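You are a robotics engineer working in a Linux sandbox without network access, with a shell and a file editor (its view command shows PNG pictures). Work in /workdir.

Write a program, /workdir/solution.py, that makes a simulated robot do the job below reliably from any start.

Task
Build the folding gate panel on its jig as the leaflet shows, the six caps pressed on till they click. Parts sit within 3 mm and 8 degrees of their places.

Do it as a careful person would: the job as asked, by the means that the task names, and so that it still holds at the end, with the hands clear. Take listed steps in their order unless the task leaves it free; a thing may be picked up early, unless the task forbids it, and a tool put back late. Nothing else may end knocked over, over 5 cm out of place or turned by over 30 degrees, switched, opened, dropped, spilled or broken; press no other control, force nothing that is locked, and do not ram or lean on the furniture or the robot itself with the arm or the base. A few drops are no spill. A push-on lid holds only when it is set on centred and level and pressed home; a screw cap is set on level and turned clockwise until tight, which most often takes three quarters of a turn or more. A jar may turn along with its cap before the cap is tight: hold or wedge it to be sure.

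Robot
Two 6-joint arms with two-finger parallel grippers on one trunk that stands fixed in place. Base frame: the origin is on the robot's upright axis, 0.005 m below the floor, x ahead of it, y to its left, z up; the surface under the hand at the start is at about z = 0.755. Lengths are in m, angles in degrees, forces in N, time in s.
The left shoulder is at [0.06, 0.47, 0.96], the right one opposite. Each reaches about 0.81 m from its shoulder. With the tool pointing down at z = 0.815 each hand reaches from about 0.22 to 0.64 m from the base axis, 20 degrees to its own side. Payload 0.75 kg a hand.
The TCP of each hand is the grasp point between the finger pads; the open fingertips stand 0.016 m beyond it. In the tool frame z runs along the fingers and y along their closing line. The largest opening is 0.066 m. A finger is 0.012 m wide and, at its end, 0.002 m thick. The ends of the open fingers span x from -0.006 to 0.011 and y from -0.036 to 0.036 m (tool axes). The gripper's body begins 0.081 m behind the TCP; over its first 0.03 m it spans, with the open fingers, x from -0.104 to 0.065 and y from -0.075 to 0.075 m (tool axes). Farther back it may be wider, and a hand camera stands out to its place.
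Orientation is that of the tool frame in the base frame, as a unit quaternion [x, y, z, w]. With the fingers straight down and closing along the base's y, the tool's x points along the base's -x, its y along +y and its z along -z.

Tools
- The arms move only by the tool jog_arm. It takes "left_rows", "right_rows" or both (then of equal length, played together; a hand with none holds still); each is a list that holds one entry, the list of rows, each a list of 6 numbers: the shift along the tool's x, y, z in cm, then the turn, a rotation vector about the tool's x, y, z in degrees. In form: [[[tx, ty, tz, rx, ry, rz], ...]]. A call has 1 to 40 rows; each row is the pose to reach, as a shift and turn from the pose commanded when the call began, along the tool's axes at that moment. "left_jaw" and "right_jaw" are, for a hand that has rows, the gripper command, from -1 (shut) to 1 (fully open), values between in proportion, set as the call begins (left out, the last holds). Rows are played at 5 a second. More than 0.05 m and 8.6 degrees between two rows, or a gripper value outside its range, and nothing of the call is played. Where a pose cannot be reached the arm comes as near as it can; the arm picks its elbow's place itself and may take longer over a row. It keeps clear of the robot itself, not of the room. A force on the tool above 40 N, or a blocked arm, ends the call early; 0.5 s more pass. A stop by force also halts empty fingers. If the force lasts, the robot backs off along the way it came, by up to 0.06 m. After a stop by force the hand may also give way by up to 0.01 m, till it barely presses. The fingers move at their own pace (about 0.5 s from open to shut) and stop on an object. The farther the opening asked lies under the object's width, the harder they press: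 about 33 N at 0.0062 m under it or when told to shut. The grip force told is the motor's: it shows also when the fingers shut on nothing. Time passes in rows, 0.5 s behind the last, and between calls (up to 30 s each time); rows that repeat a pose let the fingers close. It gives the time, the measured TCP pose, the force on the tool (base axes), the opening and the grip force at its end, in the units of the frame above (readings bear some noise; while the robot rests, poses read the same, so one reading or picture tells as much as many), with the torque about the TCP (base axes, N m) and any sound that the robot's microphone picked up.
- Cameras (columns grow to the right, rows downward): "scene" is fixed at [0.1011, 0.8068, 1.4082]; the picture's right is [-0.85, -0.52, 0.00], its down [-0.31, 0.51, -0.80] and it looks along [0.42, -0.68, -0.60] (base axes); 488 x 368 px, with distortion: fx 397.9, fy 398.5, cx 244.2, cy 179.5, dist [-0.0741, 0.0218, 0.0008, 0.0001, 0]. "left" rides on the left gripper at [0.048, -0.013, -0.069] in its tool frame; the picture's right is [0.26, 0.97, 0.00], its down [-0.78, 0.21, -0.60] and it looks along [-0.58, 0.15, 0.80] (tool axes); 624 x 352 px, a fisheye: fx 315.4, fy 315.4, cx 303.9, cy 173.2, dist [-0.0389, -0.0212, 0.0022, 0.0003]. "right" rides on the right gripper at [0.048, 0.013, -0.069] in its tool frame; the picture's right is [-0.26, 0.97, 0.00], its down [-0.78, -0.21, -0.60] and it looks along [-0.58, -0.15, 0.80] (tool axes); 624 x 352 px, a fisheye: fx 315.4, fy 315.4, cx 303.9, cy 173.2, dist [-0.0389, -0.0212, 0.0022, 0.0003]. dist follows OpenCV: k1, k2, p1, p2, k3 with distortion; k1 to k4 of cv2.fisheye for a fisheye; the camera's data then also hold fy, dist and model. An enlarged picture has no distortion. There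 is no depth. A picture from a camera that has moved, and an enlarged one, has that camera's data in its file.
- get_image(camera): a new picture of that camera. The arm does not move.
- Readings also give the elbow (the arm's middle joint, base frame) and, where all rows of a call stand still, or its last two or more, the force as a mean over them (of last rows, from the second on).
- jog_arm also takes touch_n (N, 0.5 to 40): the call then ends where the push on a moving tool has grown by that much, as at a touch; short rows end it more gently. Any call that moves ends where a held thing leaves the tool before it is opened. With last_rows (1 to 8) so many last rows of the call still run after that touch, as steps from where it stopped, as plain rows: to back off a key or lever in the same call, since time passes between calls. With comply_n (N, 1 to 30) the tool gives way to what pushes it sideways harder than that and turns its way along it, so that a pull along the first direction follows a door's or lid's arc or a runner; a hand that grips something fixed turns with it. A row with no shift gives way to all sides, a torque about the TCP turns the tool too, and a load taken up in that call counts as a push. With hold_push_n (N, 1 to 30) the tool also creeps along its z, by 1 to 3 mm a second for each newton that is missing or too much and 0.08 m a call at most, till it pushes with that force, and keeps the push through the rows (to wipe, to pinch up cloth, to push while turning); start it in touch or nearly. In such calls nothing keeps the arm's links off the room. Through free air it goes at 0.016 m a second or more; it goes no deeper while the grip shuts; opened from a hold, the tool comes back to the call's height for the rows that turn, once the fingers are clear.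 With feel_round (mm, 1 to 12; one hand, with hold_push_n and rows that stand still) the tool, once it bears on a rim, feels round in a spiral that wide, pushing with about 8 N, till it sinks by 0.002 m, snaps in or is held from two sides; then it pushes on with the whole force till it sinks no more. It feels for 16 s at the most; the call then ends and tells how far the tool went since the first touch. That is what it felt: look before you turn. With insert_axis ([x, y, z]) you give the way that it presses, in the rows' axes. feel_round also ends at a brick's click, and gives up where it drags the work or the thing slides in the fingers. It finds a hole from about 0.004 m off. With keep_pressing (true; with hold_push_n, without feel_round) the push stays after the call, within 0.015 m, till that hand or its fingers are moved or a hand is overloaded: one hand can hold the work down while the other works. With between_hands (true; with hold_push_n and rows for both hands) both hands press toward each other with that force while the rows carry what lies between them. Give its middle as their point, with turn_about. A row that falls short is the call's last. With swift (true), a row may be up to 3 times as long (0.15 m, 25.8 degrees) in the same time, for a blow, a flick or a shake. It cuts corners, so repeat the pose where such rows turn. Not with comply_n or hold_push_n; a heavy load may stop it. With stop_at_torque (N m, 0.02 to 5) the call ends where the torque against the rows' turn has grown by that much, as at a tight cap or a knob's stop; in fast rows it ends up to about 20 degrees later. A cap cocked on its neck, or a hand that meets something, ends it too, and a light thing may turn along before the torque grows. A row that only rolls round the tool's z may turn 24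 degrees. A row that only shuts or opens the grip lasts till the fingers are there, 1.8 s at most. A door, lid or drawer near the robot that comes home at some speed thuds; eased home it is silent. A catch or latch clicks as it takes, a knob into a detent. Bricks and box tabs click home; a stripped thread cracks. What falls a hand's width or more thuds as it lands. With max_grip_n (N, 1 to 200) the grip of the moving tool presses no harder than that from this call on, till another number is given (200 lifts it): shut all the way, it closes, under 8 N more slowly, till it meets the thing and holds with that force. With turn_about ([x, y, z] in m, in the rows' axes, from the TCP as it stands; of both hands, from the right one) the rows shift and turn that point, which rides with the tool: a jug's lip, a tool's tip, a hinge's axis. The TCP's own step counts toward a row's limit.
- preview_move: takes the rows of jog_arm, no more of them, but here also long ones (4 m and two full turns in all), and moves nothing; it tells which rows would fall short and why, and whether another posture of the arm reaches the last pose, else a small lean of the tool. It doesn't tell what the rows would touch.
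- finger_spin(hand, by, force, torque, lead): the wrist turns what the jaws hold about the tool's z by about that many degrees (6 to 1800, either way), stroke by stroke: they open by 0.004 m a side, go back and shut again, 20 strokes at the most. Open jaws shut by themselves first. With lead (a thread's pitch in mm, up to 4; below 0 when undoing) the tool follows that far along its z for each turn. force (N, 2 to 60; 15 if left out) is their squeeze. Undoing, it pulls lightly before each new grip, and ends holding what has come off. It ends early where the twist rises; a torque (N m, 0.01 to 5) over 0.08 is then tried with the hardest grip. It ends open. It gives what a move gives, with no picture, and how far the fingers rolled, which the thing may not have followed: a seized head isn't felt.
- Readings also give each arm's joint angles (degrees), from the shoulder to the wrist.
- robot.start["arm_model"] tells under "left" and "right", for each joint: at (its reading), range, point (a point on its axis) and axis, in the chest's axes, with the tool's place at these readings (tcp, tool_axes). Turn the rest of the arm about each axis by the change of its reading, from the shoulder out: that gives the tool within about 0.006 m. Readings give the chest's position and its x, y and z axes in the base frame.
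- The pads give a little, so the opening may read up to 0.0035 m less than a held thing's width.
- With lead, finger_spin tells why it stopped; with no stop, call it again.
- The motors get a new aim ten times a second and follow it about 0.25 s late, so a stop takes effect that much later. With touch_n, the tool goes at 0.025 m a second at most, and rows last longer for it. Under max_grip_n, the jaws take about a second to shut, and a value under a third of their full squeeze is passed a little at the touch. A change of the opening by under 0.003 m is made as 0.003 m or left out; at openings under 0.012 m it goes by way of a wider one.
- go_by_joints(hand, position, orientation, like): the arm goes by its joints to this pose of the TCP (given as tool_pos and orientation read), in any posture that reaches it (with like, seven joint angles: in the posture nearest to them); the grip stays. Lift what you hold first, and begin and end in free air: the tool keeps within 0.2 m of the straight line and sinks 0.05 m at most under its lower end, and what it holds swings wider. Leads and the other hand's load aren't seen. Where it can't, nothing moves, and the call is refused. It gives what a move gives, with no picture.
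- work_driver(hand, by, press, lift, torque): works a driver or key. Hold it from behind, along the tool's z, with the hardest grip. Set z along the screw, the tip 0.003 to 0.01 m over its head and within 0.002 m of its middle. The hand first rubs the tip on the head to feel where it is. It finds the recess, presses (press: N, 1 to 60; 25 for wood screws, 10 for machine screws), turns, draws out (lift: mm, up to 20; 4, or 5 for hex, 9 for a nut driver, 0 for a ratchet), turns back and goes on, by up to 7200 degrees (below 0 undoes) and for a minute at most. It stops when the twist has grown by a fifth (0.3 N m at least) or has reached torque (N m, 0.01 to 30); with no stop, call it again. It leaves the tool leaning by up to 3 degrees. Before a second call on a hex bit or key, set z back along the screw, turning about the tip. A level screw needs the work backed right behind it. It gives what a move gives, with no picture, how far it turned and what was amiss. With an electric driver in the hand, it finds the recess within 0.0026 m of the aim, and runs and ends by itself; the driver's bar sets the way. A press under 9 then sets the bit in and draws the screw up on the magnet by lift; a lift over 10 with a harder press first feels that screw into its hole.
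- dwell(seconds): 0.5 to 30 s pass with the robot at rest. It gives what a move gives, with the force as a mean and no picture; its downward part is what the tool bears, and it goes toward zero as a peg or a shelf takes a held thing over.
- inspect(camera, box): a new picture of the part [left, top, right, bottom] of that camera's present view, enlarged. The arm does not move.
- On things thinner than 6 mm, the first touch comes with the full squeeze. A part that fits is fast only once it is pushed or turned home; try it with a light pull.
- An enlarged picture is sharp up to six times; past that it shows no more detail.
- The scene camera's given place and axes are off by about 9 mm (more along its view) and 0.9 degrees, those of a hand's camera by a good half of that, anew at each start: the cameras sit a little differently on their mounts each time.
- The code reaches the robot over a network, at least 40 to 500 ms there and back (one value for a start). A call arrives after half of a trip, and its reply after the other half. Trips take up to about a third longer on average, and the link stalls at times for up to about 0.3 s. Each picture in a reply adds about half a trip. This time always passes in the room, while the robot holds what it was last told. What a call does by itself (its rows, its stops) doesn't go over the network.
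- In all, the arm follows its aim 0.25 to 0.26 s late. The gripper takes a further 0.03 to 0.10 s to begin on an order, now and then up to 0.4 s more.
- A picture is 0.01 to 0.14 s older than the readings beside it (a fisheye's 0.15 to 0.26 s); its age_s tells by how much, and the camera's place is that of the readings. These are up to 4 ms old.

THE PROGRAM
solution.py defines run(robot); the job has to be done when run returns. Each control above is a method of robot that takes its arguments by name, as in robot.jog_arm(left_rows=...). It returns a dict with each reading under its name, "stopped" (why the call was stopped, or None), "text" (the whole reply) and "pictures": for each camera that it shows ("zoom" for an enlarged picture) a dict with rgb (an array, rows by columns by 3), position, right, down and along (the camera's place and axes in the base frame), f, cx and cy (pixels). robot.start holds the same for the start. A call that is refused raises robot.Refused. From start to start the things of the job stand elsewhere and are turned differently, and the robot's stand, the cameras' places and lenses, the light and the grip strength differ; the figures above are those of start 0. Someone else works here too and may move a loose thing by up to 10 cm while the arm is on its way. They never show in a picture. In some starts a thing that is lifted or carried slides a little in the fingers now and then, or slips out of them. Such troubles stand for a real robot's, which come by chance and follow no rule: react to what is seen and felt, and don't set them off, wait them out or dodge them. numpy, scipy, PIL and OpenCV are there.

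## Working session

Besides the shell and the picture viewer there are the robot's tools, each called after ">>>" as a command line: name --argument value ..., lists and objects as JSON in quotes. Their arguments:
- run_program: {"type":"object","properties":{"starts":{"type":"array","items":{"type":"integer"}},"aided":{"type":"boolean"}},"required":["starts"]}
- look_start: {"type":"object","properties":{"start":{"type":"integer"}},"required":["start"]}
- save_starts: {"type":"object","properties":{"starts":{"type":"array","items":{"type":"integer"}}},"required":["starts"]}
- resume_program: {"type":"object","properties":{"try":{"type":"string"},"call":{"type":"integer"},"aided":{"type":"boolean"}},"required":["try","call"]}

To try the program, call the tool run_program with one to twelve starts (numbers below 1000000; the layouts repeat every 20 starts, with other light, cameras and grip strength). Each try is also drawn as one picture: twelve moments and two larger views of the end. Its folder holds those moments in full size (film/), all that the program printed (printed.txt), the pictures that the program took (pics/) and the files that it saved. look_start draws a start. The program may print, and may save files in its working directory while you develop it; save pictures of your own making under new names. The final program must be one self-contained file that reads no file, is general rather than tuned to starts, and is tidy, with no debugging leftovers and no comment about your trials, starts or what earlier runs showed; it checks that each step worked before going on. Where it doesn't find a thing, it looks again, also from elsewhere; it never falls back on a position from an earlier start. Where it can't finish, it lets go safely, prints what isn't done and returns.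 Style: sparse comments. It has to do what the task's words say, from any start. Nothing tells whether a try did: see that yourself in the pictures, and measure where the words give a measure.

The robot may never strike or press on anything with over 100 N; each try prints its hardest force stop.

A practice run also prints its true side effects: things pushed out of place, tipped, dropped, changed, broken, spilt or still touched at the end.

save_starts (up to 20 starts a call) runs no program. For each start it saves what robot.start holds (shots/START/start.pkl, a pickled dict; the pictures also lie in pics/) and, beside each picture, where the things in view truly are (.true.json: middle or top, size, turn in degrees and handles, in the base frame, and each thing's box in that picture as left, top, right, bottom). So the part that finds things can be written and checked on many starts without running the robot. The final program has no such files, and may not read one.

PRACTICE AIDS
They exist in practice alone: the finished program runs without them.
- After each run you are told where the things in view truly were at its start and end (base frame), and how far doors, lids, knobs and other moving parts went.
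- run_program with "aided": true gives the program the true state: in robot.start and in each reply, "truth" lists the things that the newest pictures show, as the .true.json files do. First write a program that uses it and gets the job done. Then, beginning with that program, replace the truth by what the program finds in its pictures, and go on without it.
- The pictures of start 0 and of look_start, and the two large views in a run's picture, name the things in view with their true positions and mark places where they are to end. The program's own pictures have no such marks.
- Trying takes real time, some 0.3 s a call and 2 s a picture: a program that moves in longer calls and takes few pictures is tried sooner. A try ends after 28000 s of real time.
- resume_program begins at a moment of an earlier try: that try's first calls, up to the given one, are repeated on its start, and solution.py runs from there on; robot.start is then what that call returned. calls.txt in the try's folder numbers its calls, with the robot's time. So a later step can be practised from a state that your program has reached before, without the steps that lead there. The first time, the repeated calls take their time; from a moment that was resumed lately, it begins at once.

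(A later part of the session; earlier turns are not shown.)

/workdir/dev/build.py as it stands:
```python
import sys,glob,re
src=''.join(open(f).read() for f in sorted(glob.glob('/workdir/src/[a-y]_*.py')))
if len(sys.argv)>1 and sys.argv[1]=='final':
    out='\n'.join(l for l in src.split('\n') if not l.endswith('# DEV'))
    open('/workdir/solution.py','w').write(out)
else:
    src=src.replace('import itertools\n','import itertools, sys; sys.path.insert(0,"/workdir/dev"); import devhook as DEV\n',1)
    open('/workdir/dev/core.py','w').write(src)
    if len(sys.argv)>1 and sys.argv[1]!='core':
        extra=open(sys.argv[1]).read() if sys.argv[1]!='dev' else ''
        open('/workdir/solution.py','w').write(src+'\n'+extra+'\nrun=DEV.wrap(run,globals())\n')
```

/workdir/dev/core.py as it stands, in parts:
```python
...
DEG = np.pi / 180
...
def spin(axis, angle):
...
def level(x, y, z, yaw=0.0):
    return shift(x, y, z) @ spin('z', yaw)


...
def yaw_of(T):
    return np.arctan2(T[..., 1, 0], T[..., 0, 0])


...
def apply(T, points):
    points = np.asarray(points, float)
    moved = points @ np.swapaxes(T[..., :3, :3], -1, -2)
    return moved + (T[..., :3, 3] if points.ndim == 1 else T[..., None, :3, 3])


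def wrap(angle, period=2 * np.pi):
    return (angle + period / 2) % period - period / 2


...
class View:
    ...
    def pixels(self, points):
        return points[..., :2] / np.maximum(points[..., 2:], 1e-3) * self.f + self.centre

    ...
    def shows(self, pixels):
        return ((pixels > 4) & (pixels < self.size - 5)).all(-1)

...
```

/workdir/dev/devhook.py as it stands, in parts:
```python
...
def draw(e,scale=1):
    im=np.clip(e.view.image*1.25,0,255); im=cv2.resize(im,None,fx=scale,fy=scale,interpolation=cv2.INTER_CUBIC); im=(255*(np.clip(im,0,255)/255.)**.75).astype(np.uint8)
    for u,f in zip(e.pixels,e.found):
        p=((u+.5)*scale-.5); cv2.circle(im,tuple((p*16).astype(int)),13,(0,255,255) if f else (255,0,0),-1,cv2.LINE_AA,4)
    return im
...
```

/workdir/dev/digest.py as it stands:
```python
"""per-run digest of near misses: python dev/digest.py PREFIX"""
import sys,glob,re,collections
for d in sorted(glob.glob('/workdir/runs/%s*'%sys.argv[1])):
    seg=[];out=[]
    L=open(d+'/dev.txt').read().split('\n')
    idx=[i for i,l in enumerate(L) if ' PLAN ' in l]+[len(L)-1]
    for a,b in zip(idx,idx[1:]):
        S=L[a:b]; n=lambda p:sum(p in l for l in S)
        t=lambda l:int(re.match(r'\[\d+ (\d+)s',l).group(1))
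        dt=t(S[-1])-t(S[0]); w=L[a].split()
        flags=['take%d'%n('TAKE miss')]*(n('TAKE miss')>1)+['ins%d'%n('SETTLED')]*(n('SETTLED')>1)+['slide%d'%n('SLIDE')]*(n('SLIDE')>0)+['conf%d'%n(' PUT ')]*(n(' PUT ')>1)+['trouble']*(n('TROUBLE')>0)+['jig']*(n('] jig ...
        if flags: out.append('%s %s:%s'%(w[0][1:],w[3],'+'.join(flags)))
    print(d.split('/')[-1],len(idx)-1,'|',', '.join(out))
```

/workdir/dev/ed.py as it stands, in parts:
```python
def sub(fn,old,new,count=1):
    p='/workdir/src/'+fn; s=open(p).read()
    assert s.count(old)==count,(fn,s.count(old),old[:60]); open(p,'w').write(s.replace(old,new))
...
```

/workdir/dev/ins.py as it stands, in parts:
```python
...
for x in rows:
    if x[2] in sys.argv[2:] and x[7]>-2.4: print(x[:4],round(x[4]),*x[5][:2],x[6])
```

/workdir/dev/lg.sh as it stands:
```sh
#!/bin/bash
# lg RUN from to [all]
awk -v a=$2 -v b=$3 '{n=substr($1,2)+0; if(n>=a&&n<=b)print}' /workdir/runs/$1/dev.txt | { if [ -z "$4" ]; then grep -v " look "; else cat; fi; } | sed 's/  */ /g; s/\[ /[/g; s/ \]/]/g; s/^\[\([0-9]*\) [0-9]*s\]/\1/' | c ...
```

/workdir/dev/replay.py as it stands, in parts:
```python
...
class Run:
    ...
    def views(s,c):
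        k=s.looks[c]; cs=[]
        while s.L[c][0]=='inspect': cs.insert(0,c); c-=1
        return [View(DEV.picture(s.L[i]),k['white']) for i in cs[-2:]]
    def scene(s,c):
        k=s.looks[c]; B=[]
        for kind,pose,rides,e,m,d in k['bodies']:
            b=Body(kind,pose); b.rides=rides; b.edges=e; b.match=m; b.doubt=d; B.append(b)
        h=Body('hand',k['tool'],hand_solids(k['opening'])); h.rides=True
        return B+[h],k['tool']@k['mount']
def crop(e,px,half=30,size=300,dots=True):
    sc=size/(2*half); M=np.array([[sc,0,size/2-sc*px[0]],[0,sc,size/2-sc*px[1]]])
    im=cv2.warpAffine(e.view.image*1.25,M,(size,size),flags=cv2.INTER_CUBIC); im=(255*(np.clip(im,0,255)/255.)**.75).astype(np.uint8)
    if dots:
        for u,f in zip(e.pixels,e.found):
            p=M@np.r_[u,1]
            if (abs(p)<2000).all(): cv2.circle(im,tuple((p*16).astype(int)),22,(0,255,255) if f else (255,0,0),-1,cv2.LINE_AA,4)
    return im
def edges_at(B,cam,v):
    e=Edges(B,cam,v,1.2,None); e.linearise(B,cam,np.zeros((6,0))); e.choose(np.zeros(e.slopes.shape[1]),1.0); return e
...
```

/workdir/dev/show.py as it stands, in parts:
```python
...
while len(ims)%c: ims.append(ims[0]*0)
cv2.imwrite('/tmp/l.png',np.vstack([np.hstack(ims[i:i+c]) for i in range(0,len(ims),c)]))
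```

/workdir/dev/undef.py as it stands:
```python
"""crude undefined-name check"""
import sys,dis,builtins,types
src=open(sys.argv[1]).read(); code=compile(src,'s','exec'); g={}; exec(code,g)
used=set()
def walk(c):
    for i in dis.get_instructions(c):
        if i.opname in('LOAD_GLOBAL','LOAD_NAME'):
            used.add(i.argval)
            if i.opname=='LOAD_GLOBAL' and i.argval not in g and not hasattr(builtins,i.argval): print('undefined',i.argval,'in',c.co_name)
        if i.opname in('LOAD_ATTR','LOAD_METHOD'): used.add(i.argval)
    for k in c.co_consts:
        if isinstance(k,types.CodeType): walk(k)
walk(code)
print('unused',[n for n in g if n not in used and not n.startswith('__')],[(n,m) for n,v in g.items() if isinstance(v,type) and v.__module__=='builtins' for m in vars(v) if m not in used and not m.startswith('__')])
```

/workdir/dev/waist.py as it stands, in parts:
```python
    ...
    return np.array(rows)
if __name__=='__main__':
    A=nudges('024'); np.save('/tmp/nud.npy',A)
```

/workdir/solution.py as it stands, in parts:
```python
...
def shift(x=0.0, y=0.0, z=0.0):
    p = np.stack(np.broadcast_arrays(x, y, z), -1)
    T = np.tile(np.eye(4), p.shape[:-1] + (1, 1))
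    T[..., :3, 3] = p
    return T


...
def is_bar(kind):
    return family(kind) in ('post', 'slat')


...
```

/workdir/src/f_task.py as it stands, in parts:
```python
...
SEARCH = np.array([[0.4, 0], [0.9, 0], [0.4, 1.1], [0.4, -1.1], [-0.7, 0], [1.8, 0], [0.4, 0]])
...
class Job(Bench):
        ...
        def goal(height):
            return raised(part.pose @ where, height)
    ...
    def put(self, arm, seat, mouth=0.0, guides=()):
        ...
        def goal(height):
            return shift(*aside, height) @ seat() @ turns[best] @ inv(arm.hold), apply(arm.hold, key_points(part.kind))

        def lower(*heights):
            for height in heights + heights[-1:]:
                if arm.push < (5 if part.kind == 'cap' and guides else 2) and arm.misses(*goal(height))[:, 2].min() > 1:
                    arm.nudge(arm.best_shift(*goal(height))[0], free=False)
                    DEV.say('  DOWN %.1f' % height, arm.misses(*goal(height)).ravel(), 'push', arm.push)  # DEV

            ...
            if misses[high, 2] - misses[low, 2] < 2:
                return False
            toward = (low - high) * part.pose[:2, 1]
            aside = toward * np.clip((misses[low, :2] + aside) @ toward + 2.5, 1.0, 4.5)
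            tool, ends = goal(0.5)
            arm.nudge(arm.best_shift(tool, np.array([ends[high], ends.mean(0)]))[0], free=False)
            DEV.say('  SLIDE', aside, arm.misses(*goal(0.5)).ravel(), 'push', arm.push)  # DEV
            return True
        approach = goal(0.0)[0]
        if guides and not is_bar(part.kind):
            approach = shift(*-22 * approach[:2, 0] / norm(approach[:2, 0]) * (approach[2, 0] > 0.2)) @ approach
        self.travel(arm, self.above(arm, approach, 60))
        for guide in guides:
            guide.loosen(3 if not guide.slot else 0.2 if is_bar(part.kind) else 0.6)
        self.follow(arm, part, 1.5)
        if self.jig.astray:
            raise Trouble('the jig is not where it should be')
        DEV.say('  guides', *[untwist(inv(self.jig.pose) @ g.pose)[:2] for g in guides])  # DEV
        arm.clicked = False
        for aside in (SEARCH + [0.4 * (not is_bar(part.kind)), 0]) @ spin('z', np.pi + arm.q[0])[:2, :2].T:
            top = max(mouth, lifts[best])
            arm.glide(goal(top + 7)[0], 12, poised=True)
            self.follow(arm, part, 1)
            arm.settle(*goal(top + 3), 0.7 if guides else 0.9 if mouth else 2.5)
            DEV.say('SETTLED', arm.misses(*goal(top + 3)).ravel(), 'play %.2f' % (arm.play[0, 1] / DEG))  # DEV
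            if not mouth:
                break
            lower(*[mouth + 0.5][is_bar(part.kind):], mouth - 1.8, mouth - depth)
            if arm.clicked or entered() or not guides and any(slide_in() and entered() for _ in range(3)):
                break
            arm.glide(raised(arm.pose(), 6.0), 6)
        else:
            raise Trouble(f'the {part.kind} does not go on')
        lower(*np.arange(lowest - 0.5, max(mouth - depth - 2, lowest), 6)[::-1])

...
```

```bash
cd /workdir; cp -r src /tmp/src_033; python dev/digest.py 033 | cut -c1-400; python dev/ins.py 033; for r in 118 45; do dev/lg.sh 033_start$r 0 9999 | grep "shift\|DRAG"; done
```

```text
033_start100 23 | 30 post:conf3, 104 post:ins4+slide9, 402 plain:ins2+conf2, 475 plain:conf2, 517 spacer:ins2, 878 cap:trouble+jig, 892 cap:ins2
033_start102 20 | 64 post:ins2+slide3, 146 post:ins3+slide6, 215 post:ins4+slide3, 437 plain:conf2+jig, 471 plain:conf2, 596 cap:ins2, 815 press:FINGERTIP
033_start103 24 | 233 riveted:trouble+jig, 327 riveted:jig, 404 plain:conf2+jig, 446 plain:ins2+conf2, 755 cap:jig, 821 cap:jig
033_start106 27 | 23 post:trouble, 243 riveted:jig, 391 plain:conf2+jig, 434 plain:conf2+jig, 572 cap:take2, 621 cap:ins2, 749 press:FINGERTIP, 876 press:FINGERTIP, 889 cap:trouble
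033_start108 28 | 21 post:trouble, 47 post:trouble, 102 post:slide2, 146 post:take2, 187 post:trouble, 257 plain:ins2, 309 plain:trouble, 328 plain:ins2, 409 spacer:ins2, 570 plain:conf2+jig, 604 plain:conf2, 671 spacer:trouble, 707 spacer:ins2, 927 cap:trouble, 930 cap:jig
033_start109 23 | 122 post:ins2+slide3, 178 riveted:ins2, 226 post:conf3+trouble, 266 post:trouble, 452 plain:conf2, 489 plain:conf2, 524 spacer:ins2, 687 cap:ins2, 744 cap:jig, 777 cap:trouble, 792 cap:jig
033_start118 26 | 27 riveted:ins2, 106 plain:ins2, 200 plain:ins2, 255 post:ins6+slide18+203s, 402 spacer:ins2, 593 plain:conf2, 630 plain:conf2, 825 cap:trouble, 842 cap:jig, 886 cap:ins2, 1010 cap:jig
033_start45 26 | 86 plain:ins2, 143 plain:ins2, 232 plain:ins2, 455 plain:conf2, 498 plain:conf2, 732 cap:ins2, 793 press:FINGERTIP, 880 cap:ins3, 977 press:FINGERTIP
post 0 4/5 settled [-0.3 -0.1 -0.3] down1 [ 0.2  0.3 -0.7] [0.4 0.6 1.1]
post 500 10/15 settled [ 0.   0.1 -0.6] down1 [ 0.3 -0.1  0.3] [0.5 0.4 0.8]
post 620 4/5 settled [ 0.3  0.3 -1. ] down1 [-0.2  0.1 -0.9] [0.4 0.2 1.5]
spacer 0 6/6 settled [-0.3 -0.  -0.3] down1 [-0.2  0.3 -0.3] [0.2 0.3 0.3]
spacer 500 12/13 settled [ 0.1 -0.1  0.2] down1 [ 0.3 -0.   0.4] [0.3 0.4 0.6]
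spacer 620 10/13 settled [ 0.1 -0.2 -0.1] down1 [0.7 0.1 1.2] [0.4 0.4 1. ]
riveted 0 1/1 settled [ 0.  -0.4  0.1] down1 [-0.3 -0.5 -0.9] [0. 0. 0.]
riveted 500 10/10 settled [ 0.2  0.1 -0.4] down1 [0.3 0.1 0.1] [0.5 0.3 0.5]
riveted 620 7/7 settled [ 0.3 -0.  -0.3] down1 [ 0.2 -0.   0.2] [0.6 0.3 1.2]
plain 0 2/2 settled [ 0.1 -0.6 -0.3] down1 [ 0.3 -0.1 -0.2] [0.5 0.4 0.2]
plain 500 9/10 settled [-0.   0.1 -0.2] down1 [ 0.5 -0.1  0.2] [0.7 0.3 1. ]
plain 620 10/11 settled [-0.2 -0.2 -0.7] down1 [ 0.5 -0.2  0.1] [0.8 0.6 1.2]
cap 0 10/10 settled [ 0.1 -0.  -0.1] down1 [-0.2 -0.1 -0.3] [0.6 0.3 0.4]
cap 500 19/19 settled [ 0.1  0.  -0.1] down1 [ 0.2 -0.1  0.2] [0.6 0.4 0.9]
cap 620 13/19 settled [ 0.2  0.  -0. ] down1 [0.5 0.  0.9] [0.5 0.3 1. ]
665 PLAN shift 19.23 [6.41 -35.2 -0.2] peg [75. -90. 15.25]
675 DRAG [1.86 -9.45 0.35] 11.4
676 DRAG [-0.42 2.5 0.22] 11.4
724 PLAN shift 11.72 [8.53 -34.1 -0.22] peg [75. -30. 15.25]
736 DRAG [1.33 -4.67 0.23] 11.4
737 DRAG [0.03 0.65 0.67] 11.4
1048 PLAN shift 1.52 [-15.88 31.36 0.22] peg [75. -30. 15.25]
1057 DRAG [-1.3 2.72 -0.49] 11.4
1058 DRAG [-0.66 1.41 -0.83] 11.4
1062 PLAN shift 0.58 [-13.27 33.23 0.2] peg [75. -90. 15.25]
1073 DRAG [-2.11 6.94 -0.87] 11.4
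1074 DRAG [0.7 -0.04 -0.79] 11.4
533 PLAN shift 14.22 [8.53 -34.1 -0.22] peg [75. -30. 15.25]
543 DRAG [1.75 -6.41 0.62] 11.3
544 DRAG [1.4 -5.01 0.66] 11.3
991 PLAN shift 1.4 [-15.88 31.36 0.22] peg [75. -30. 15.25]
1004 DRAG [-2.5 11.69 -1.48] 11.3
1005 DRAG [0.06 -0.56 -1.2] 11.6
```

View /workdir/runs/033_start118/film.png

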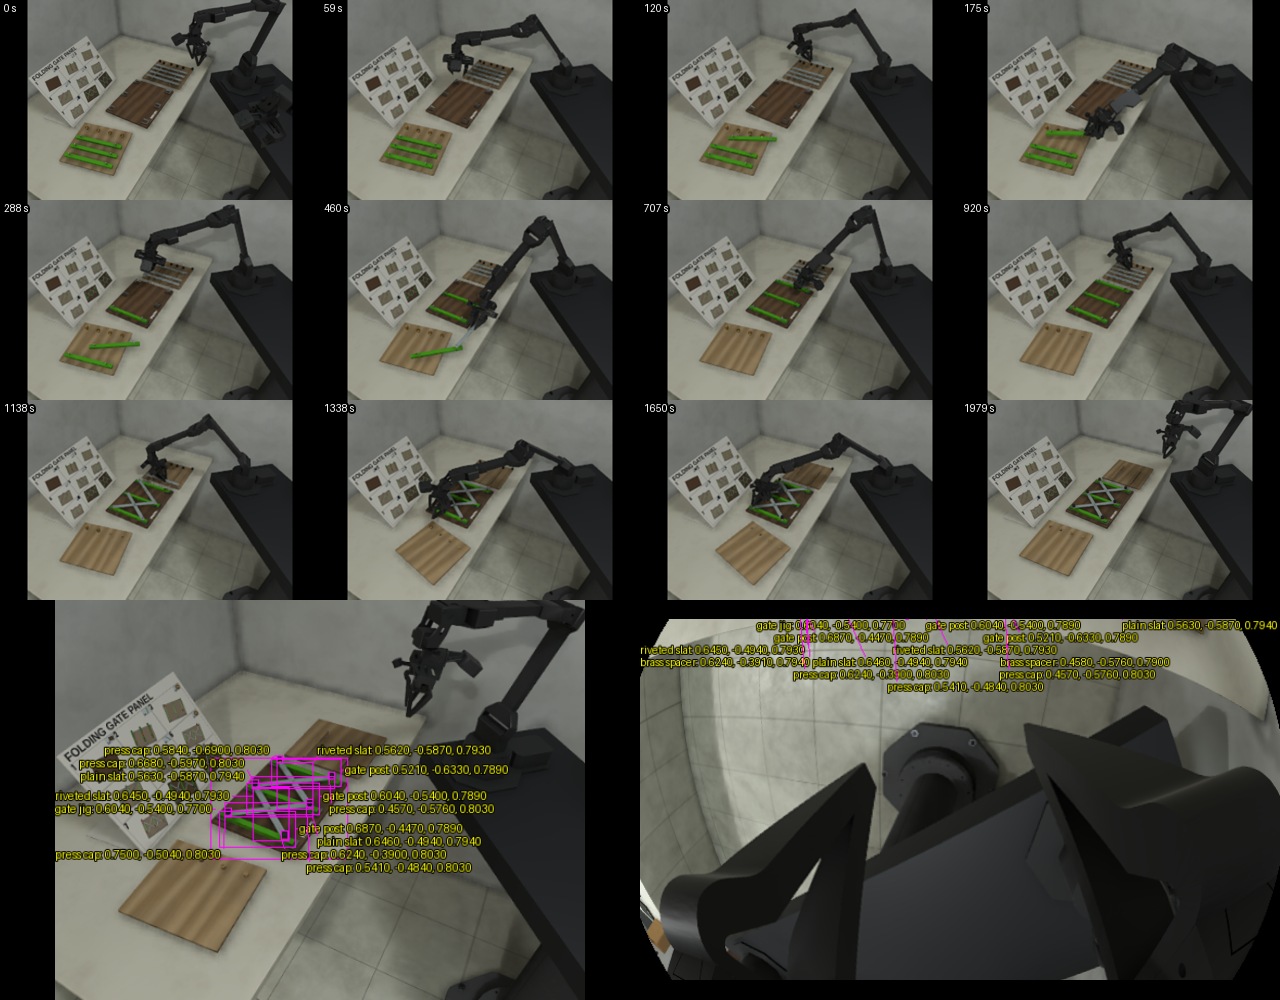

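```bash
cd /workdir && sed -i 's/\*x\[5\]\[:2\],x\[6\])/*x[5][:3],x[6])/' dev/ins.py && python dev/ins.py 033 spacer cap | grep "^("; W=120 dev/lg.sh 033_start118 255 330 | grep -v "retry\|guides" | head -48
```

```text
('100', 544, 'spacer', 0) 637 [-0.1 -0.7 -0.9] [0.8 1.2 0.3] [1.2 0.9 0.9] [ 2.   0.  -1.2]
('100', 919, 'cap', 0) 627 [ 0.1 -0.5  0. ] [ 0.7 -0.5  0.8] [ 1.5 -0.8  2.3] [ 4.  -0.5  0.8]
('102', 636, 'cap', 0) 658 [ 0.3 -0.1 -0.3] [-0.1 -0.1  0.5] [0.5 0.3 0.7] [ 2.1 -1.3 -2.1]
('106', 656, 'cap', 0) 711 [ 0.5 -0.5 -0. ] [ 0.6 -0.2  1.2] [ 0.9 -0.2  1.1] [ 2.1 -0.3 -1.8]
('108', 439, 'spacer', 0) 681 [-0.7  0.1  0.1] [1.6 0.3 1.9] [1.1 0.1 1.7] [ 2.   0.3 -0.5]
('109', 550, 'spacer', 0) 570 [-0.2  0.6  0.6] [-0.   0.2  0.1] [1.1 0.2 2. ] [1.3 0.4 0.1]
('109', 717, 'cap', 0) 677 [0.5 0.  1.4] [0.8 0.1 1. ] [0.8 0.3 1. ] [ 2.3 -0.4 -1.7]
('118', 434, 'spacer', 0) 699 [-0.1  0.4  1.3] [0.8 0.5 1. ] [2.  0.7 1.4] [ 3.   0.3 -2. ]
('118', 917, 'cap', 0) 697 [ 0.2  0.2 -0.6] [0.3 0.  0.6] [ 0.5 -0.1 -0.2] [ 2.7  0.5 -1.2]
('45', 762, 'cap', 0) 627 [ 0.2  0.1 -0.3] [0.7 0.  2.1] [0.5 0.2 0.2] [ 2.5 -0.1 -2.4]
255 PLAN post right tilt 45 off -21 cost 9.07 
258 part 0.98 0.87/336 w 50.1 [-0.22 -0.01 0. 0. 0. 0.02]
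261 part 0.98 0.95/313 w 27.9 [0.47 -0.3 0. 0. 0. 0.1]
266 TAKE miss [0.2 0.02 -0.5] push -0.75 lift 0.0
270 load 0.97 0.87/259 w 15.3 [-0.62 -1.11 -0.34 1.2 1.11 -0.22]
274 load 0.96 0.87/253 w 15.3 [-0.05 -0.17 -0.17 0.07 0.04 0.02]
277 load 0.93 0.68/250 w 15.3 [-0.04 -0.74 -0.2 0.42 0.2 -0.05]
283 SETTLED [0.42 0.13 -0.2 -0.35 -0.7 0.17] play 0.15
284 DOWN 4.7 [0.72 0.72 -0.19 -0.16 -0.21 -0.03] push 1.12
285 DOWN 1.0 [0.46 0.7 0.52 -0.23 -0.05 0.63] push 0.92
287 load 0.87 0.62/236 w 15.3 [-0.15 -0.24 -0.09 2.18 0.14 0.]
287 SEEN [0.27 0.97 -8.92 -0.53 0.35 -0.65]
288 SLIDE [-2.4 2.25] [1.23 0.22 -2.95 0.34 -0.56 4.06] push -3.79
290 load 0.83 0.57/216 w 15.3 [0.12 -0.24 0.54 0.7 0.13 -0.11]
290 SEEN [1.12 0.4 -10.12 -0.06 -0.55 -0.57]
291 SLIDE [-3.27 3.08] [1.53 -0.08 -4.09 0.48 -0.92 4.75] push -7.59
293 load 0.81 0.59/213 w 15.3 [0.01 -0.49 -0.16 0.3 0.08 -0.07]
293 SEEN [1.35 0.31 -10.86 0.04 -0.75 -0.87]
294 SLIDE [-3.27 3.08] [1.37 0.4 -4.74 0.11 -0.62 4.95] push -7.84
296 load 0.82 0.55/204 w 15.3 [0.02 -0.29 -0.14 0.18 0.02 -0.04]
296 SEEN [1.13 0.5 -11.17 -0.29 -0.65 -0.81]
300 load 0.94 0.71/231 w 15.3 [-0.1 0.47 0.58 0.2 0.19 0.15]
310 SETTLED [-0.21 -0.14 0.26 -0.19 -0.12 0.09] play 0.04
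311 DOWN 4.7 [0.91 0.05 0.9 0.46 -0.43 1.72] push 0.69
312 DOWN 1.0 [1.49 0.45 0.14 0.64 -0.46 0.8] push 1.02
314 load 0.87 0.46/227 w 15.3 [-0.24 -0.8 -0.07 2.36 0.07 0.35]
314 SEEN [0.88 0.74 -9.91 0.74 0.9 -0.51]
315 SLIDE [-2.27 2.1] [1.72 -0.51 -3.58 1.43 -0.6 4.41] push -5.1
317 load 0.90 0.58/208 w 15.3 [-0.02 -0.31 0.17 1.04 0.09 0.06]
317 SEEN [1.45 -0.52 -11.41 1.14 -0.37 0.4]
318 SLIDE [-3.05 2.83] [1.23 -0.26 -4.6 0.6 -0.56 5.85] push -7.65
320 load 0.88 0.51/200 w 15.3 [-0.13 0.18 -0.65 0.7 0.02 -0.]
320 SEEN [1.48 -0.29 -12.75 0.9 -0.33 0.26]
321 SLIDE [-3.29 3.06] [1.1 0.11 -6.86 0.79 0.29 5.28] push -7.8
323 load 0.88 0.56/194 w 15.3 [-0.01 -0.03 0.03 0.17 0.05 -0.03]
323 SEEN [1.13 0.11 -13.08 0.68 0.2 -0.31]
327 load 0.92 0.57/230 w 15.3 [-0.03 0.22 -0.03 -0.34 0.04 0.08]
329 SETTLED [-0.6 -0.06 -0.65 0.25 0.87 -1.59] play 0.04
330 DOWN 4.7 [0.22 -0.88 1.85 1.05 0.02 2.29] push 1.06
```

```bash
cd /workdir && cat > /tmp/q.py <<'E'
import sys; sys.path.insert(0,'/workdir/dev')
from replay import *
import glob,os
np.set_printoptions(precision=1)
E=[]
for d in sorted(glob.glob('/workdir/runs/03[1-3]*')):
    run=os.path.basename(d); R=Run(run); kind=None; seq=[]
    for l in open(d+'/dev.txt'):
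        if not l.startswith('['): continue
        c=int(l.split()[0][1:])
        if 'PLAN' in l or 'DONE' in l:
            if len(seq)>7: print(run[4:],*seq[:14])
            seq=[]; kind=l.split()[3]
        if 'SETTLED' in l and kind=='post': seq.append('|')
        if 'SEEN' in l and kind=='post':
            T=R.L[c-1][2].get('truth') or []; j=[t for t in T if 'jig' in t['name']]
            if not j: continue
            j=j[0]; k=R.looks[c]; P=k['bodies'][0][1]; held=[b for b in k['bodies'] if b[2]][0]; M=inv(P)@held[1]
            J=level(*np.multiply(j['centre'][:2],1000),1000*j['foot_top_z'][0],j['yaw']*DEG)
            if abs(wrap(yaw_of(J)-yaw_of(P)))>1.5: J=J@spin('z',np.pi)
            m=apply(M,[0,0,15.5]); t=min([t for t in T if t['name'].endswith('post')],key=lambda t:norm(apply(inv(J),np.multiply(t['centre'],1000))-m))
            p=apply(inv(J),np.multiply(t['centre'],1000)); x0=round(m[0]/125)*125
            seq.append('%d T%.1f,%.1f y%.1f M%.1f,%.1f y%.1f;'%(c,p[0]-x0,p[1],wrap(t['yaw']*DEG-yaw_of(J),np.pi)/DEG,m[0]-x0,m[1],wrap(yaw_of(M),np.pi)/DEG)); E.append(p-m)
E=np.array(E); print(E.mean(0),E.std(0))
E
python /tmp/q.py
```

```text
start2 | 153 T-0.6,-2.2 y0.0 M-0.8,0.5 y0.2; 156 T-0.6,-2.2 y-1.0 M-1.1,-0.2 y-0.3; 159 T-1.5,-2.4 y-1.0 M-1.2,-0.1 y-0.3; 162 T-0.6,-2.2 y-1.0 M-1.2,-0.1 y-0.3; | 177 T-0.8,-1.2 y0.0 M-1.0,0.8 y0.1; 180 T-0.8,-1.2 y0.0 M-0.8,0.9 y-0.0; 183 T-0.8,-1.2 y0.0 M-0.9,0.8 y-0.0; 186 T-0.8,-1.2 y0.0 M-1.1,0.8 y-0.1; | 200 T-0.8,-1.2 y0.0 M-0.4,1.0 y0.1;
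start100 | 161 T0.3,-2.1 y0.0 M-0.0,0.1 y-0.1; 164 T0.3,-2.1 y0.0 M0.2,-0.1 y-0.0; 167 T1.4,-1.2 y0.0 M0.6,0.3 y0.1; 170 T1.4,-1.2 y0.0 M0.7,0.2 y0.1; | 179 T0.3,-2.1 y0.0 M0.2,0.5 y-0.2; | 188 T0.3,-2.1 y-1.0 M0.2,0.2 y-0.7; | 198 T1.4,-1.2 y0.0 M0.7,0.8 y0.2; 201 T1.4,-1.2 y0.0 M0.6,0.7 y0.2; 204 T1.4,-1.2 y0.0 M0.7,0.9 y0.2; 207 T1.4,-1.2 y0.0 M0.6,0.7 y0.1;
start105 | 79 T-0.2,-0.9 y0.0 M-0.3,0.8 y0.2; 82 T-0.8,-2.2 y0.0 M-0.4,0.9 y0.1; 85 T-0.8,-2.2 y0.0 M-0.5,1.3 y-0.0; 88 T-0.8,-2.2 y0.0 M-0.5,1.5 y-0.0; | 102 T0.8,-3.7 y1.0 M1.2,0.7 y0.2; 105 T0.8,-3.7 y1.0 M0.9,1.4 y0.4; 108 T0.8,-3.7 y1.0 M0.5,1.3 y0.3; 111 T-0.4,-6.3 y0.0 M-0.4,-0.6 y-0.2; | 129 T1.1,-2.5 y0.0 M0.5,1.3 y0.5; 132 T0.1,-2.8 y0.0 M0.2,-1.9 y0.3; 135 T0.1,-2.8 y0.0 M0.2,-1.0 y0.2;
start110 | 157 T-1.0,-3.7 y0.0 M-1.0,-3.0 y-0.1; 160 T-1.0,-3.7 y0.0 M-1.1,-3.3 y-0.2; 163 T-1.0,-3.7 y0.0 M-1.0,-2.8 y-0.1; 166 T-0.8,-1.7 y0.0 M-0.8,-0.8 y0.1; | 178 T-0.7,0.3 y0.0 M-0.5,0.9 y0.2; 181 T-0.7,0.3 y0.0 M-0.5,0.9 y0.2; 184 T0.4,1.3 y0.0 M-0.1,1.6 y0.4;
start118 | 305 T-0.4,-1.2 y0.0 M-0.1,1.2 y-0.4; 308 T-0.4,-1.2 y0.0 M-0.0,2.0 y-0.5; 311 T1.1,0.1 y0.0 M0.5,4.1 y-0.6; 314 T0.4,0.9 y0.0 M0.5,4.7 y-0.5; | 323 T0.1,-4.8 y1.0 M0.7,0.0 y0.3; 326 T0.2,-3.4 y0.0 M0.4,2.1 y0.1; 329 T-0.5,-2.6 y0.0 M0.5,2.8 y0.1; 332 T0.3,-0.5 y1.0 M0.8,4.9 y0.1; | 340 T-1.4,-7.5 y0.0 M-0.6,-2.1 y-0.1; 343 T0.1,-6.2 y0.0 M0.6,-1.0 y-0.2; 346 T0.1,-4.8 y0.0 M0.6,-0.9 y-0.3;
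start100 | 132 T0.3,-2.1 y0.0 M0.0,0.2 y0.2; 135 T0.3,-2.1 y0.0 M0.4,0.2 y0.1; 138 T1.3,-2.2 y0.0 M0.5,0.3 y0.1; 141 T1.4,-1.2 y0.0 M0.6,0.3 y0.2; | 150 T0.4,-1.1 y0.0 M0.3,1.2 y0.0; 153 T0.4,-1.1 y0.0 M0.3,0.6 y-0.0; 156 T0.4,-1.1 y0.0 M0.3,0.9 y0.1; 159 T0.4,-1.1 y0.0 M0.5,0.8 y0.1; | 168 T0.3,-3.1 y-1.0 M0.1,-0.2 y-0.9; 171 T0.3,-2.1 y0.0 M-0.4,-0.3 y-0.4; 174 T0.3,-3.1 y0.0 M-0.3,-0.7 y-0.4;
start102 | 172 T-0.6,-2.2 y1.0 M-0.6,0.5 y0.6; 175 T-0.6,-2.2 y1.0 M-0.9,0.5 y0.7; 178 T-1.5,-2.4 y1.0 M-2.0,-0.1 y1.2; 181 T-1.7,-1.4 y1.0 M-2.0,-1.9 y1.2; | 190 T0.4,-2.0 y0.0 M-0.4,0.6 y0.4; 193 T0.2,-1.0 y0.0 M0.0,0.6 y-0.1; 196 T0.2,-1.0 y0.0 M-0.2,0.1 y-0.1; 199 T0.2,-1.0 y0.0 M-0.3,0.1 y-0.1; | 210 T-0.8,-1.2 y0.0 M-0.5,1.4 y-0.1;
start102 | 243 T-0.3,-0.1 y-1.0 M-0.2,-0.2 y-0.3; | 259 T0.7,0.1 y-1.0 M0.2,-0.5 y-0.3; | 269 T-0.5,0.9 y0.0 M0.0,0.3 y-0.0; 272 T-0.5,0.9 y0.0 M-0.5,0.3 y0.1; 275 T-0.5,0.9 y0.0 M-0.6,0.2 y0.1; 278 T-0.5,0.9 y0.0 M-0.6,0.1 y0.1; | 288 T-0.3,-0.1 y0.0 M-0.6,-1.0 y0.1;
start118 | 287 T-0.4,-1.2 y0.0 M0.0,1.5 y-0.2; 290 T-0.3,0.2 y0.0 M0.3,3.6 y-0.4; 293 T0.4,0.9 y0.0 M0.3,4.6 y-0.5; 296 T0.4,0.9 y0.0 M0.3,4.9 y-0.5; | 314 T0.1,-4.8 y0.0 M0.5,1.4 y0.0; 317 T0.2,-3.4 y0.0 M0.5,2.7 y-0.0; 320 T-0.5,-2.6 y0.0 M0.6,4.0 y-0.1; 323 T0.3,-2.0 y0.0 M0.7,4.9 y-0.1; | 333 T-1.4,-7.5 y1.0 M-1.0,-1.3 y0.7; 336 T-0.1,-9.0 y1.0 M-0.3,-3.6 y0.6; 339 T-0.1,-9.0 y1.0 M-0.1,-4.4 y0.6;
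[-0.  -1.7  0.2] [0.4 1.9 1. ]
```

```bash
cd /workdir && cat > /tmp/q.py <<'E'
import sys; sys.path.insert(0,'/workdir/dev')
from replay import *
rows=[]
for run,c in (('033_start118',277),('033_start118',323),('033_start100',132),('033_start102',172)):
    R=Run(run); B,cam=R.scene(c); V=R.views(c); p=[b for b in B if b.rides][0]; ims=[]
    e0=edges_at(B,cam,V[0]); e1=edges_at(B,cam,V[1])
    ims.append(cv2.resize(DEV.draw(e0)[112:512,112:512],(280,280)))
    for y in(-97,97):
        P=apply(inv(cam)@p.pose,[0,y,16]); e=e1 if V[1].shows(V[1].pixels(P)+20) and V[1].shows(V[1].pixels(P)-20) else e0
        ims.append(crop(e,e.view.pixels(P),max(14,28*e.view.f/P[2]),280))
    rows.append(np.vstack(ims))
cv2.imwrite('/tmp/l.png',np.hstack(rows)[...,::-1])
E
python /tmp/q.py && echo ok
```

```text
ok
```

View /tmp/l.png

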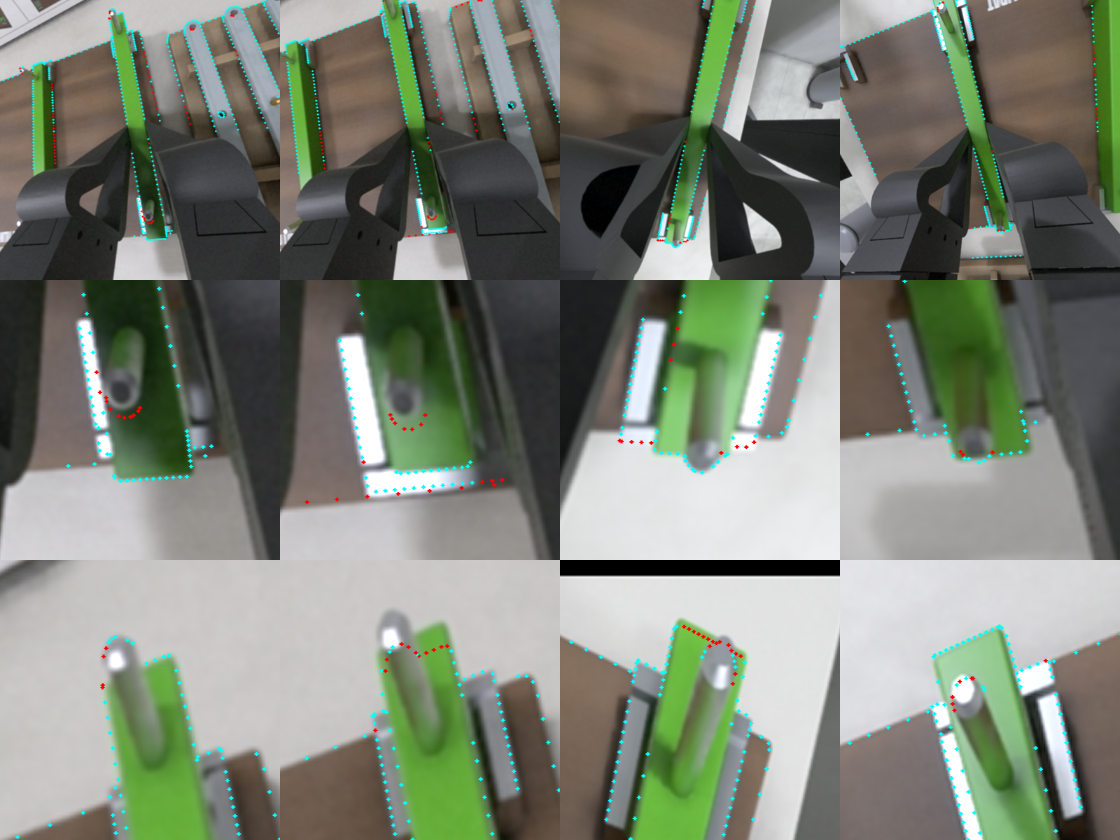

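```bash
cd /workdir && cat > dev/posterr.py <<'E'
import sys; sys.path.insert(0,'/workdir/dev')
from replay import *
import glob,os
def err(R,c,P=None,pose=None):
    T=R.L[c-1][2].get('truth') or []; j=[t for t in T if 'jig' in t['name']]
    if not j: return None
    j=j[0]; k=R.looks[c]
    if P is None: P=k['bodies'][0][1]; pose=[b for b in k['bodies'] if b[2]][0][1]
    M=inv(P)@pose
    J=level(*np.multiply(j['centre'][:2],1000),1000*j['foot_top_z'][0],j['yaw']*DEG)
    if abs(wrap(yaw_of(J)-yaw_of(P)))>1.5: J=J@spin('z',np.pi)
    m=apply(M,[0,0,15.5]); t=min([t for t in T if t['name'].endswith('post')],key=lambda t:norm(apply(inv(J),np.multiply(t['centre'],1000))-m))
    p=apply(inv(J),np.multiply(t['centre'],1000)); s=np.sign((inv(P)@k['tool'])[1,0])
    return s*(p-m)[1],s*p[1],s*m[1],(p-m)[2]
def cases(prefix):
  for d in sorted(glob.glob('/workdir/runs/%s*'%prefix)):
    run=os.path.basename(d); R=Run(run); kind=None
    for l in open(d+'/dev.txt'):
        if not l.startswith('['): continue
        c=int(l.split()[0][1:])
        if 'PLAN' in l: kind=l.split()[3]; n=-1
        if 'SETTLED' in l: before=max(x for x in R.looks if x<c); n+=1; first=True
        if 'SEEN' in l and kind=='post' and first:
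            z=np.array([float(x) for x in l[l.rindex('[')+1:l.rindex(']')].split()])[2::3]
            yield run,R,n,before,c,z; first=False
if __name__=='__main__':
    np.set_printoptions(precision=1); A=[]
    for run,R,n,b,c,z in cases('03[0-3]'):
        if n==0 and err(R,b) and err(R,c):
            k=R.looks[c]; pose=[x for x in k['bodies'] if x[2]][0][1]; s=int((inv(pose)@k['tool'])[1,0]>0)
            A.append([*err(R,b),*err(R,c),z[s]<-2.4,z[1-s]<-2.4])
    A=np.array(A)
    for f in(0,1):
        for n in(0,1):
            S=A[(A[:,8]==f)&(A[:,9]==n)]; print('far in',f,'near in',n,len(S),S.mean(0)[:8],S.std(0)[:8])
E
python dev/posterr.py
```

```text
far in 0 near in 0 9 [ 1.  -1.  -1.9 -0.4  0.8  0.7 -0.1 -0.3] [0.9 1.4 1.  0.8 1.1 0.7 0.5 0.6]
far in 0 near in 1 26 [ 1.5  0.9 -0.6  0.   1.6  1.2 -0.4  0.2] [0.9 1.9 1.6 0.9 1.  1.1 0.9 1.1]
far in 1 near in 0 4 [-0.   0.7  0.8 -0.5  0.   0.3  0.3 -0.2] [1.4 1.1 0.7 0.2 1.3 0.8 0.7 0.3]
far in 1 near in 1 70 [ 0.5  0.  -0.5 -0.2  0.4  0.  -0.3 -0.4] [1.  1.7 1.4 0.6 0.9 0.7 0.6 0.6]
```

```bash
cd /workdir && cat > /tmp/e.py <<'E'
import sys; sys.path.insert(0,'/workdir/dev')
from ed import *
F='f_task.py'
sub(F,"""        approach = goal(0.0)[0]
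        if guides and not is_bar(part.kind):
            approach = shift(*-22 * approach[:2, 0] / norm(approach[:2, 0]) * (approach[2, 0] > 0.2)) @ approach
""","""        approach = goal(0.0)[0]
        ahead = approach[:2, 0] / norm(approach[:2, 0])
        if guides and not is_bar(part.kind) and approach[2, 0] > 0.2:
            approach = shift(*-22 * ahead) @ approach
""")
sub(F,"""        arm.clicked = False
        for aside in (SEARCH + [0.4 * (not is_bar(part.kind)), 0]) @ spin('z', np.pi + arm.q[0])[:2, :2].T:
""","""        arm.clicked = False
        aims = (SEARCH + [0.4 * (not is_bar(part.kind)), 0]) @ spin('z', np.pi + arm.q[0])[:2, :2].T
        for aside in aims - 0.9 * ahead * (part.kind == 'post'):
""")
sub(F,"            lower(*[mouth + 0.5][is_bar(part.kind):], mouth - 1.8, mouth - depth)\n","""            if not is_bar(part.kind):
                lower(mouth + 0.5)
            lower(mouth - 1.8, mouth - depth)
""")
E
python /tmp/e.py && python dev/build.py final && python dev/undef.py solution.py && grep -c DEV solution.py; wc solution.py; awk 'length>120' solution.py | wc -l
```

```text
unused ['run'] []
0
  2049  12419 102711 solution.py
0
```

>>> run_program --starts '[111,113]'

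```text
start 111: the program ran to its end; ended at 1320 s after 845 calls; force stops 0; side effects: none; picture: runs/034_start111/film.png
truly, at the start (base frame, m): gate jig middle [0.486, 0.023, 0.754], turned -78.0 degrees; gate post middle [0.409, 0.289, 0.77], turned -79.0 degrees; gate post middle [0.399, 0.336, 0.77], turned -79.0 degrees; gate post middle [0.39, 0.383, 0.77], turned -79.0 degrees; riveted slat middle [0.519, -0.224, 0.769], turned -78.0 degrees; plain slat middle [0.51, -0.184, 0.766], turned -78.0 degrees; riveted slat middle [0.536, -0.305, 0.769], turned -78.0 degrees; plain slat middle [0.528, -0.264, 0.766], turned -78.0 degrees; brass spacer middle [0.332, 0.213, 0.765], turned -79.0 degrees; brass spacer middle [0.39, 0.224, 0.765], turned -79.0 degrees; brass spacer middle [0.449, 0.236, 0.765], turned -79.0 degrees; brass spacer middle [0.508, 0.247, 0.765], turned -79.0 degrees; press cap middle [0.445, -0.381, 0.761], turned 12.0 degrees; press cap middle [0.486, -0.373, 0.761], turned 12.0 degrees; press cap middle [0.534, -0.384, 0.761], turned 61.0 degrees; press cap middle [0.578, -0.359, 0.761], turned -148.0 degrees
truly, at the end (base frame, m): gate jig middle [0.486, 0.023, 0.754], turned -78.0 degrees; gate post middle [0.46, 0.145, 0.773], turned 102.0 degrees; gate post middle [0.486, 0.024, 0.773], turned 102.0 degrees; gate post middle [0.512, -0.099, 0.773], turned -78.0 degrees; riveted slat middle [0.473, 0.084, 0.776], turned 66.0 degrees; plain slat middle [0.474, 0.084, 0.777], turned -42.0 degrees; riveted slat middle [0.499, -0.038, 0.776], turned -114.0 degrees; plain slat middle [0.499, -0.037, 0.777], turned -41.0 degrees; brass spacer middle [0.544, 0.163, 0.773], turned -30.0 degrees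; brass spacer middle [0.429, -0.117, 0.773], turned -51.0 degrees; brass spacer middle [0.595, -0.081, 0.777], turned -123.0 degrees; press cap middle [0.377, 0.127, 0.786], turned 122.0 degrees; press cap middle [0.595, -0.081, 0.786], turned 82.0 degrees; press cap middle [0.543, 0.163, 0.786], turned 172.0 degrees; press cap middle [0.569, 0.042, 0.786], turned -148.0 degrees; press cap middle [0.403, 0.006, 0.786], turned 72.0 degrees
The panel is built and all six caps have clicked.

start 113: the program ran to its end; ended at 1803 s after 979 calls; force stops 0; side effects: none; picture: runs/034_start113/film.png
truly, at the start (base frame, m): gate jig middle [0.53, 0.03, 0.754], turned -83.0 degrees; gate post middle [0.499, 0.329, 0.77], turned -69.0 degrees; gate post middle [0.482, 0.374, 0.77], turned -69.0 degrees; gate post middle [0.465, 0.419, 0.77], turned -69.0 degrees; riveted slat middle [0.54, -0.219, 0.77], turned -83.0 degrees; plain slat middle [0.535, -0.179, 0.767], turned -83.0 degrees; riveted slat middle [0.55, -0.301, 0.77], turned -83.0 degrees; plain slat middle [0.545, -0.26, 0.767], turned -83.0 degrees; brass spacer middle [0.437, 0.241, 0.766], turned -69.0 degrees; press cap middle [0.455, -0.346, 0.761], turned 17.0 degrees; press cap middle [0.499, -0.339, 0.761], turned -104.0 degrees; press cap middle [0.535, -0.359, 0.761], turned 7.0 degrees; press cap middle [0.626, -0.329, 0.761], turned 156.0 degrees; press cap middle [0.409, -0.284, 0.75], turned -138.0 degrees; press cap middle [0.66, -0.344, 0.761], turned 7.0 degrees; gate slat board middle [0.546, -0.27, 0.754], turned -83.0 degrees
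truly, at the end (base frame, m): gate jig middle [0.531, 0.03, 0.754], turned -83.0 degrees; gate post middle [0.531, 0.031, 0.773], turned -83.0 degrees; gate post middle [0.516, 0.155, 0.773], turned 97.0 degrees; gate post middle [0.546, -0.093, 0.773], turned -83.0 degrees; riveted slat middle [0.524, 0.093, 0.777], turned 60.0 degrees; plain slat middle [0.523, 0.093, 0.778], turned -47.0 degrees; riveted slat middle [0.538, -0.031, 0.777], turned 60.0 degrees; plain slat middle [0.538, -0.031, 0.778], turned -47.0 degrees; brass spacer middle [0.461, -0.103, 0.774], turned -174.0 degrees; press cap middle [0.431, 0.145, 0.787], turned 18.0 degrees; press cap middle [0.63, -0.083, 0.787], turned -143.0 degrees; press cap middle [0.6, 0.165, 0.787], turned 117.0 degrees; press cap middle [0.615, 0.041, 0.787], turned 152.0 degrees; press cap middle [0.461, -0.103, 0.787], turned 47.0 degrees; gate post board middle [0.494, 0.343, 0.755], turned -69.0 degrees; gate slat board middle [0.546, -0.27, 0.754], turned -83.0 degrees
Trying again: the spacer does not lie as it should.
The panel is built and all six caps have clicked.
```

```bash
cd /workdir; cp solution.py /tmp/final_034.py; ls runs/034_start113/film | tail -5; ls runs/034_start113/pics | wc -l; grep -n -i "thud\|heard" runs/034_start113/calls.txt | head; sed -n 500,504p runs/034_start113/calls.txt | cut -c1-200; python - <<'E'
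import cv2,glob,os,numpy as np
f=sorted(glob.glob('/workdir/runs/034_start113/pics/*_zoom.png'),key=lambda f:int(os.path.basename(f).split('_')[0]))
print(len(f))
g=f[-1:-97:-4][::-1]
ims=[cv2.resize(cv2.imread(x),(200,200),interpolation=cv2.INTER_AREA) for x in g]
for im,x in zip(ims,g): cv2.putText(im,os.path.basename(x)[:4],(2,14),0,.5,(0,255,255))
cv2.imwrite('/tmp/l.png',np.vstack([np.hstack(ims[i:i+8]) for i in range(0,24,8)]))
E
```

```text
07_885s.png
08_1039s.png
09_1284s.png
10_1499s.png
11_1803s.png
722
500 944.8 s jog_arm
501 945.1 s inspect
502 945.4 s inspect
503 947.9 s jog_arm
504 950.0 s jog_arm
356
```

View /tmp/l.png

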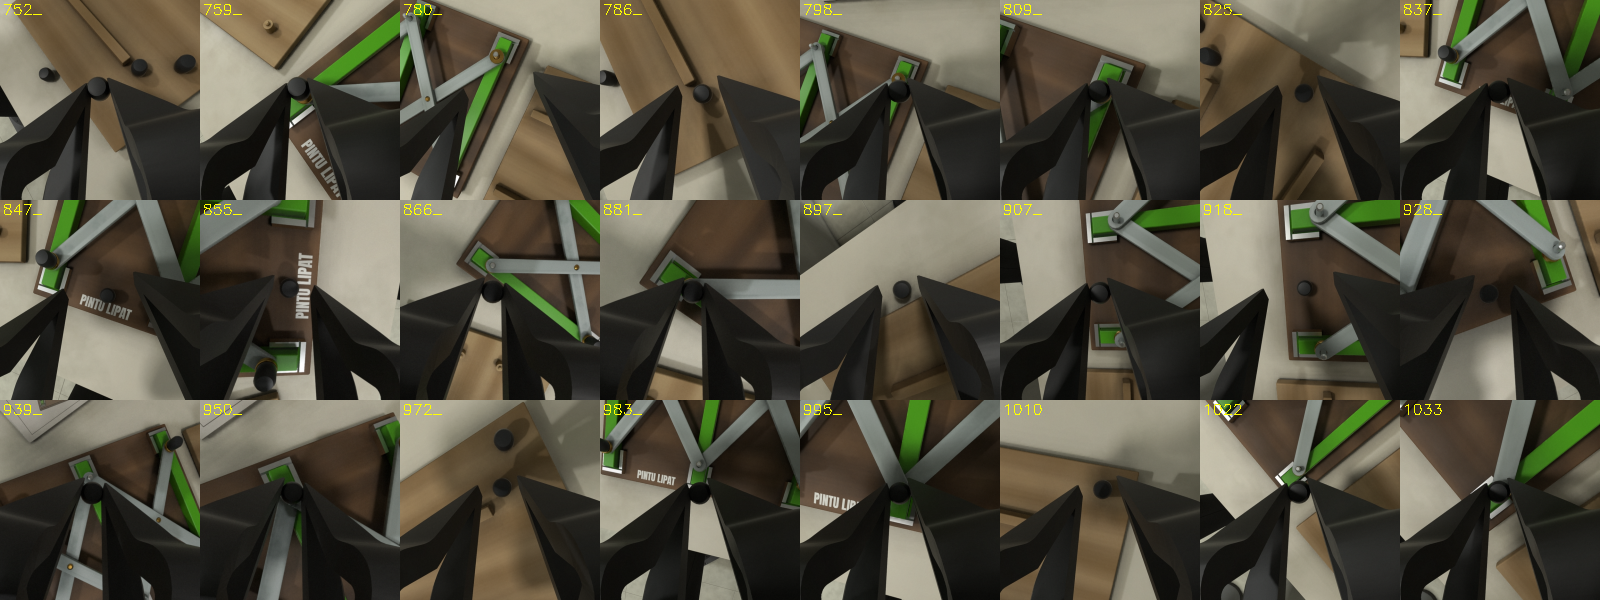

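```bash
cd /workdir && python dev/build.py dev && tail -2 solution.py
```

```text
run=DEV.wrap(run,globals())
```

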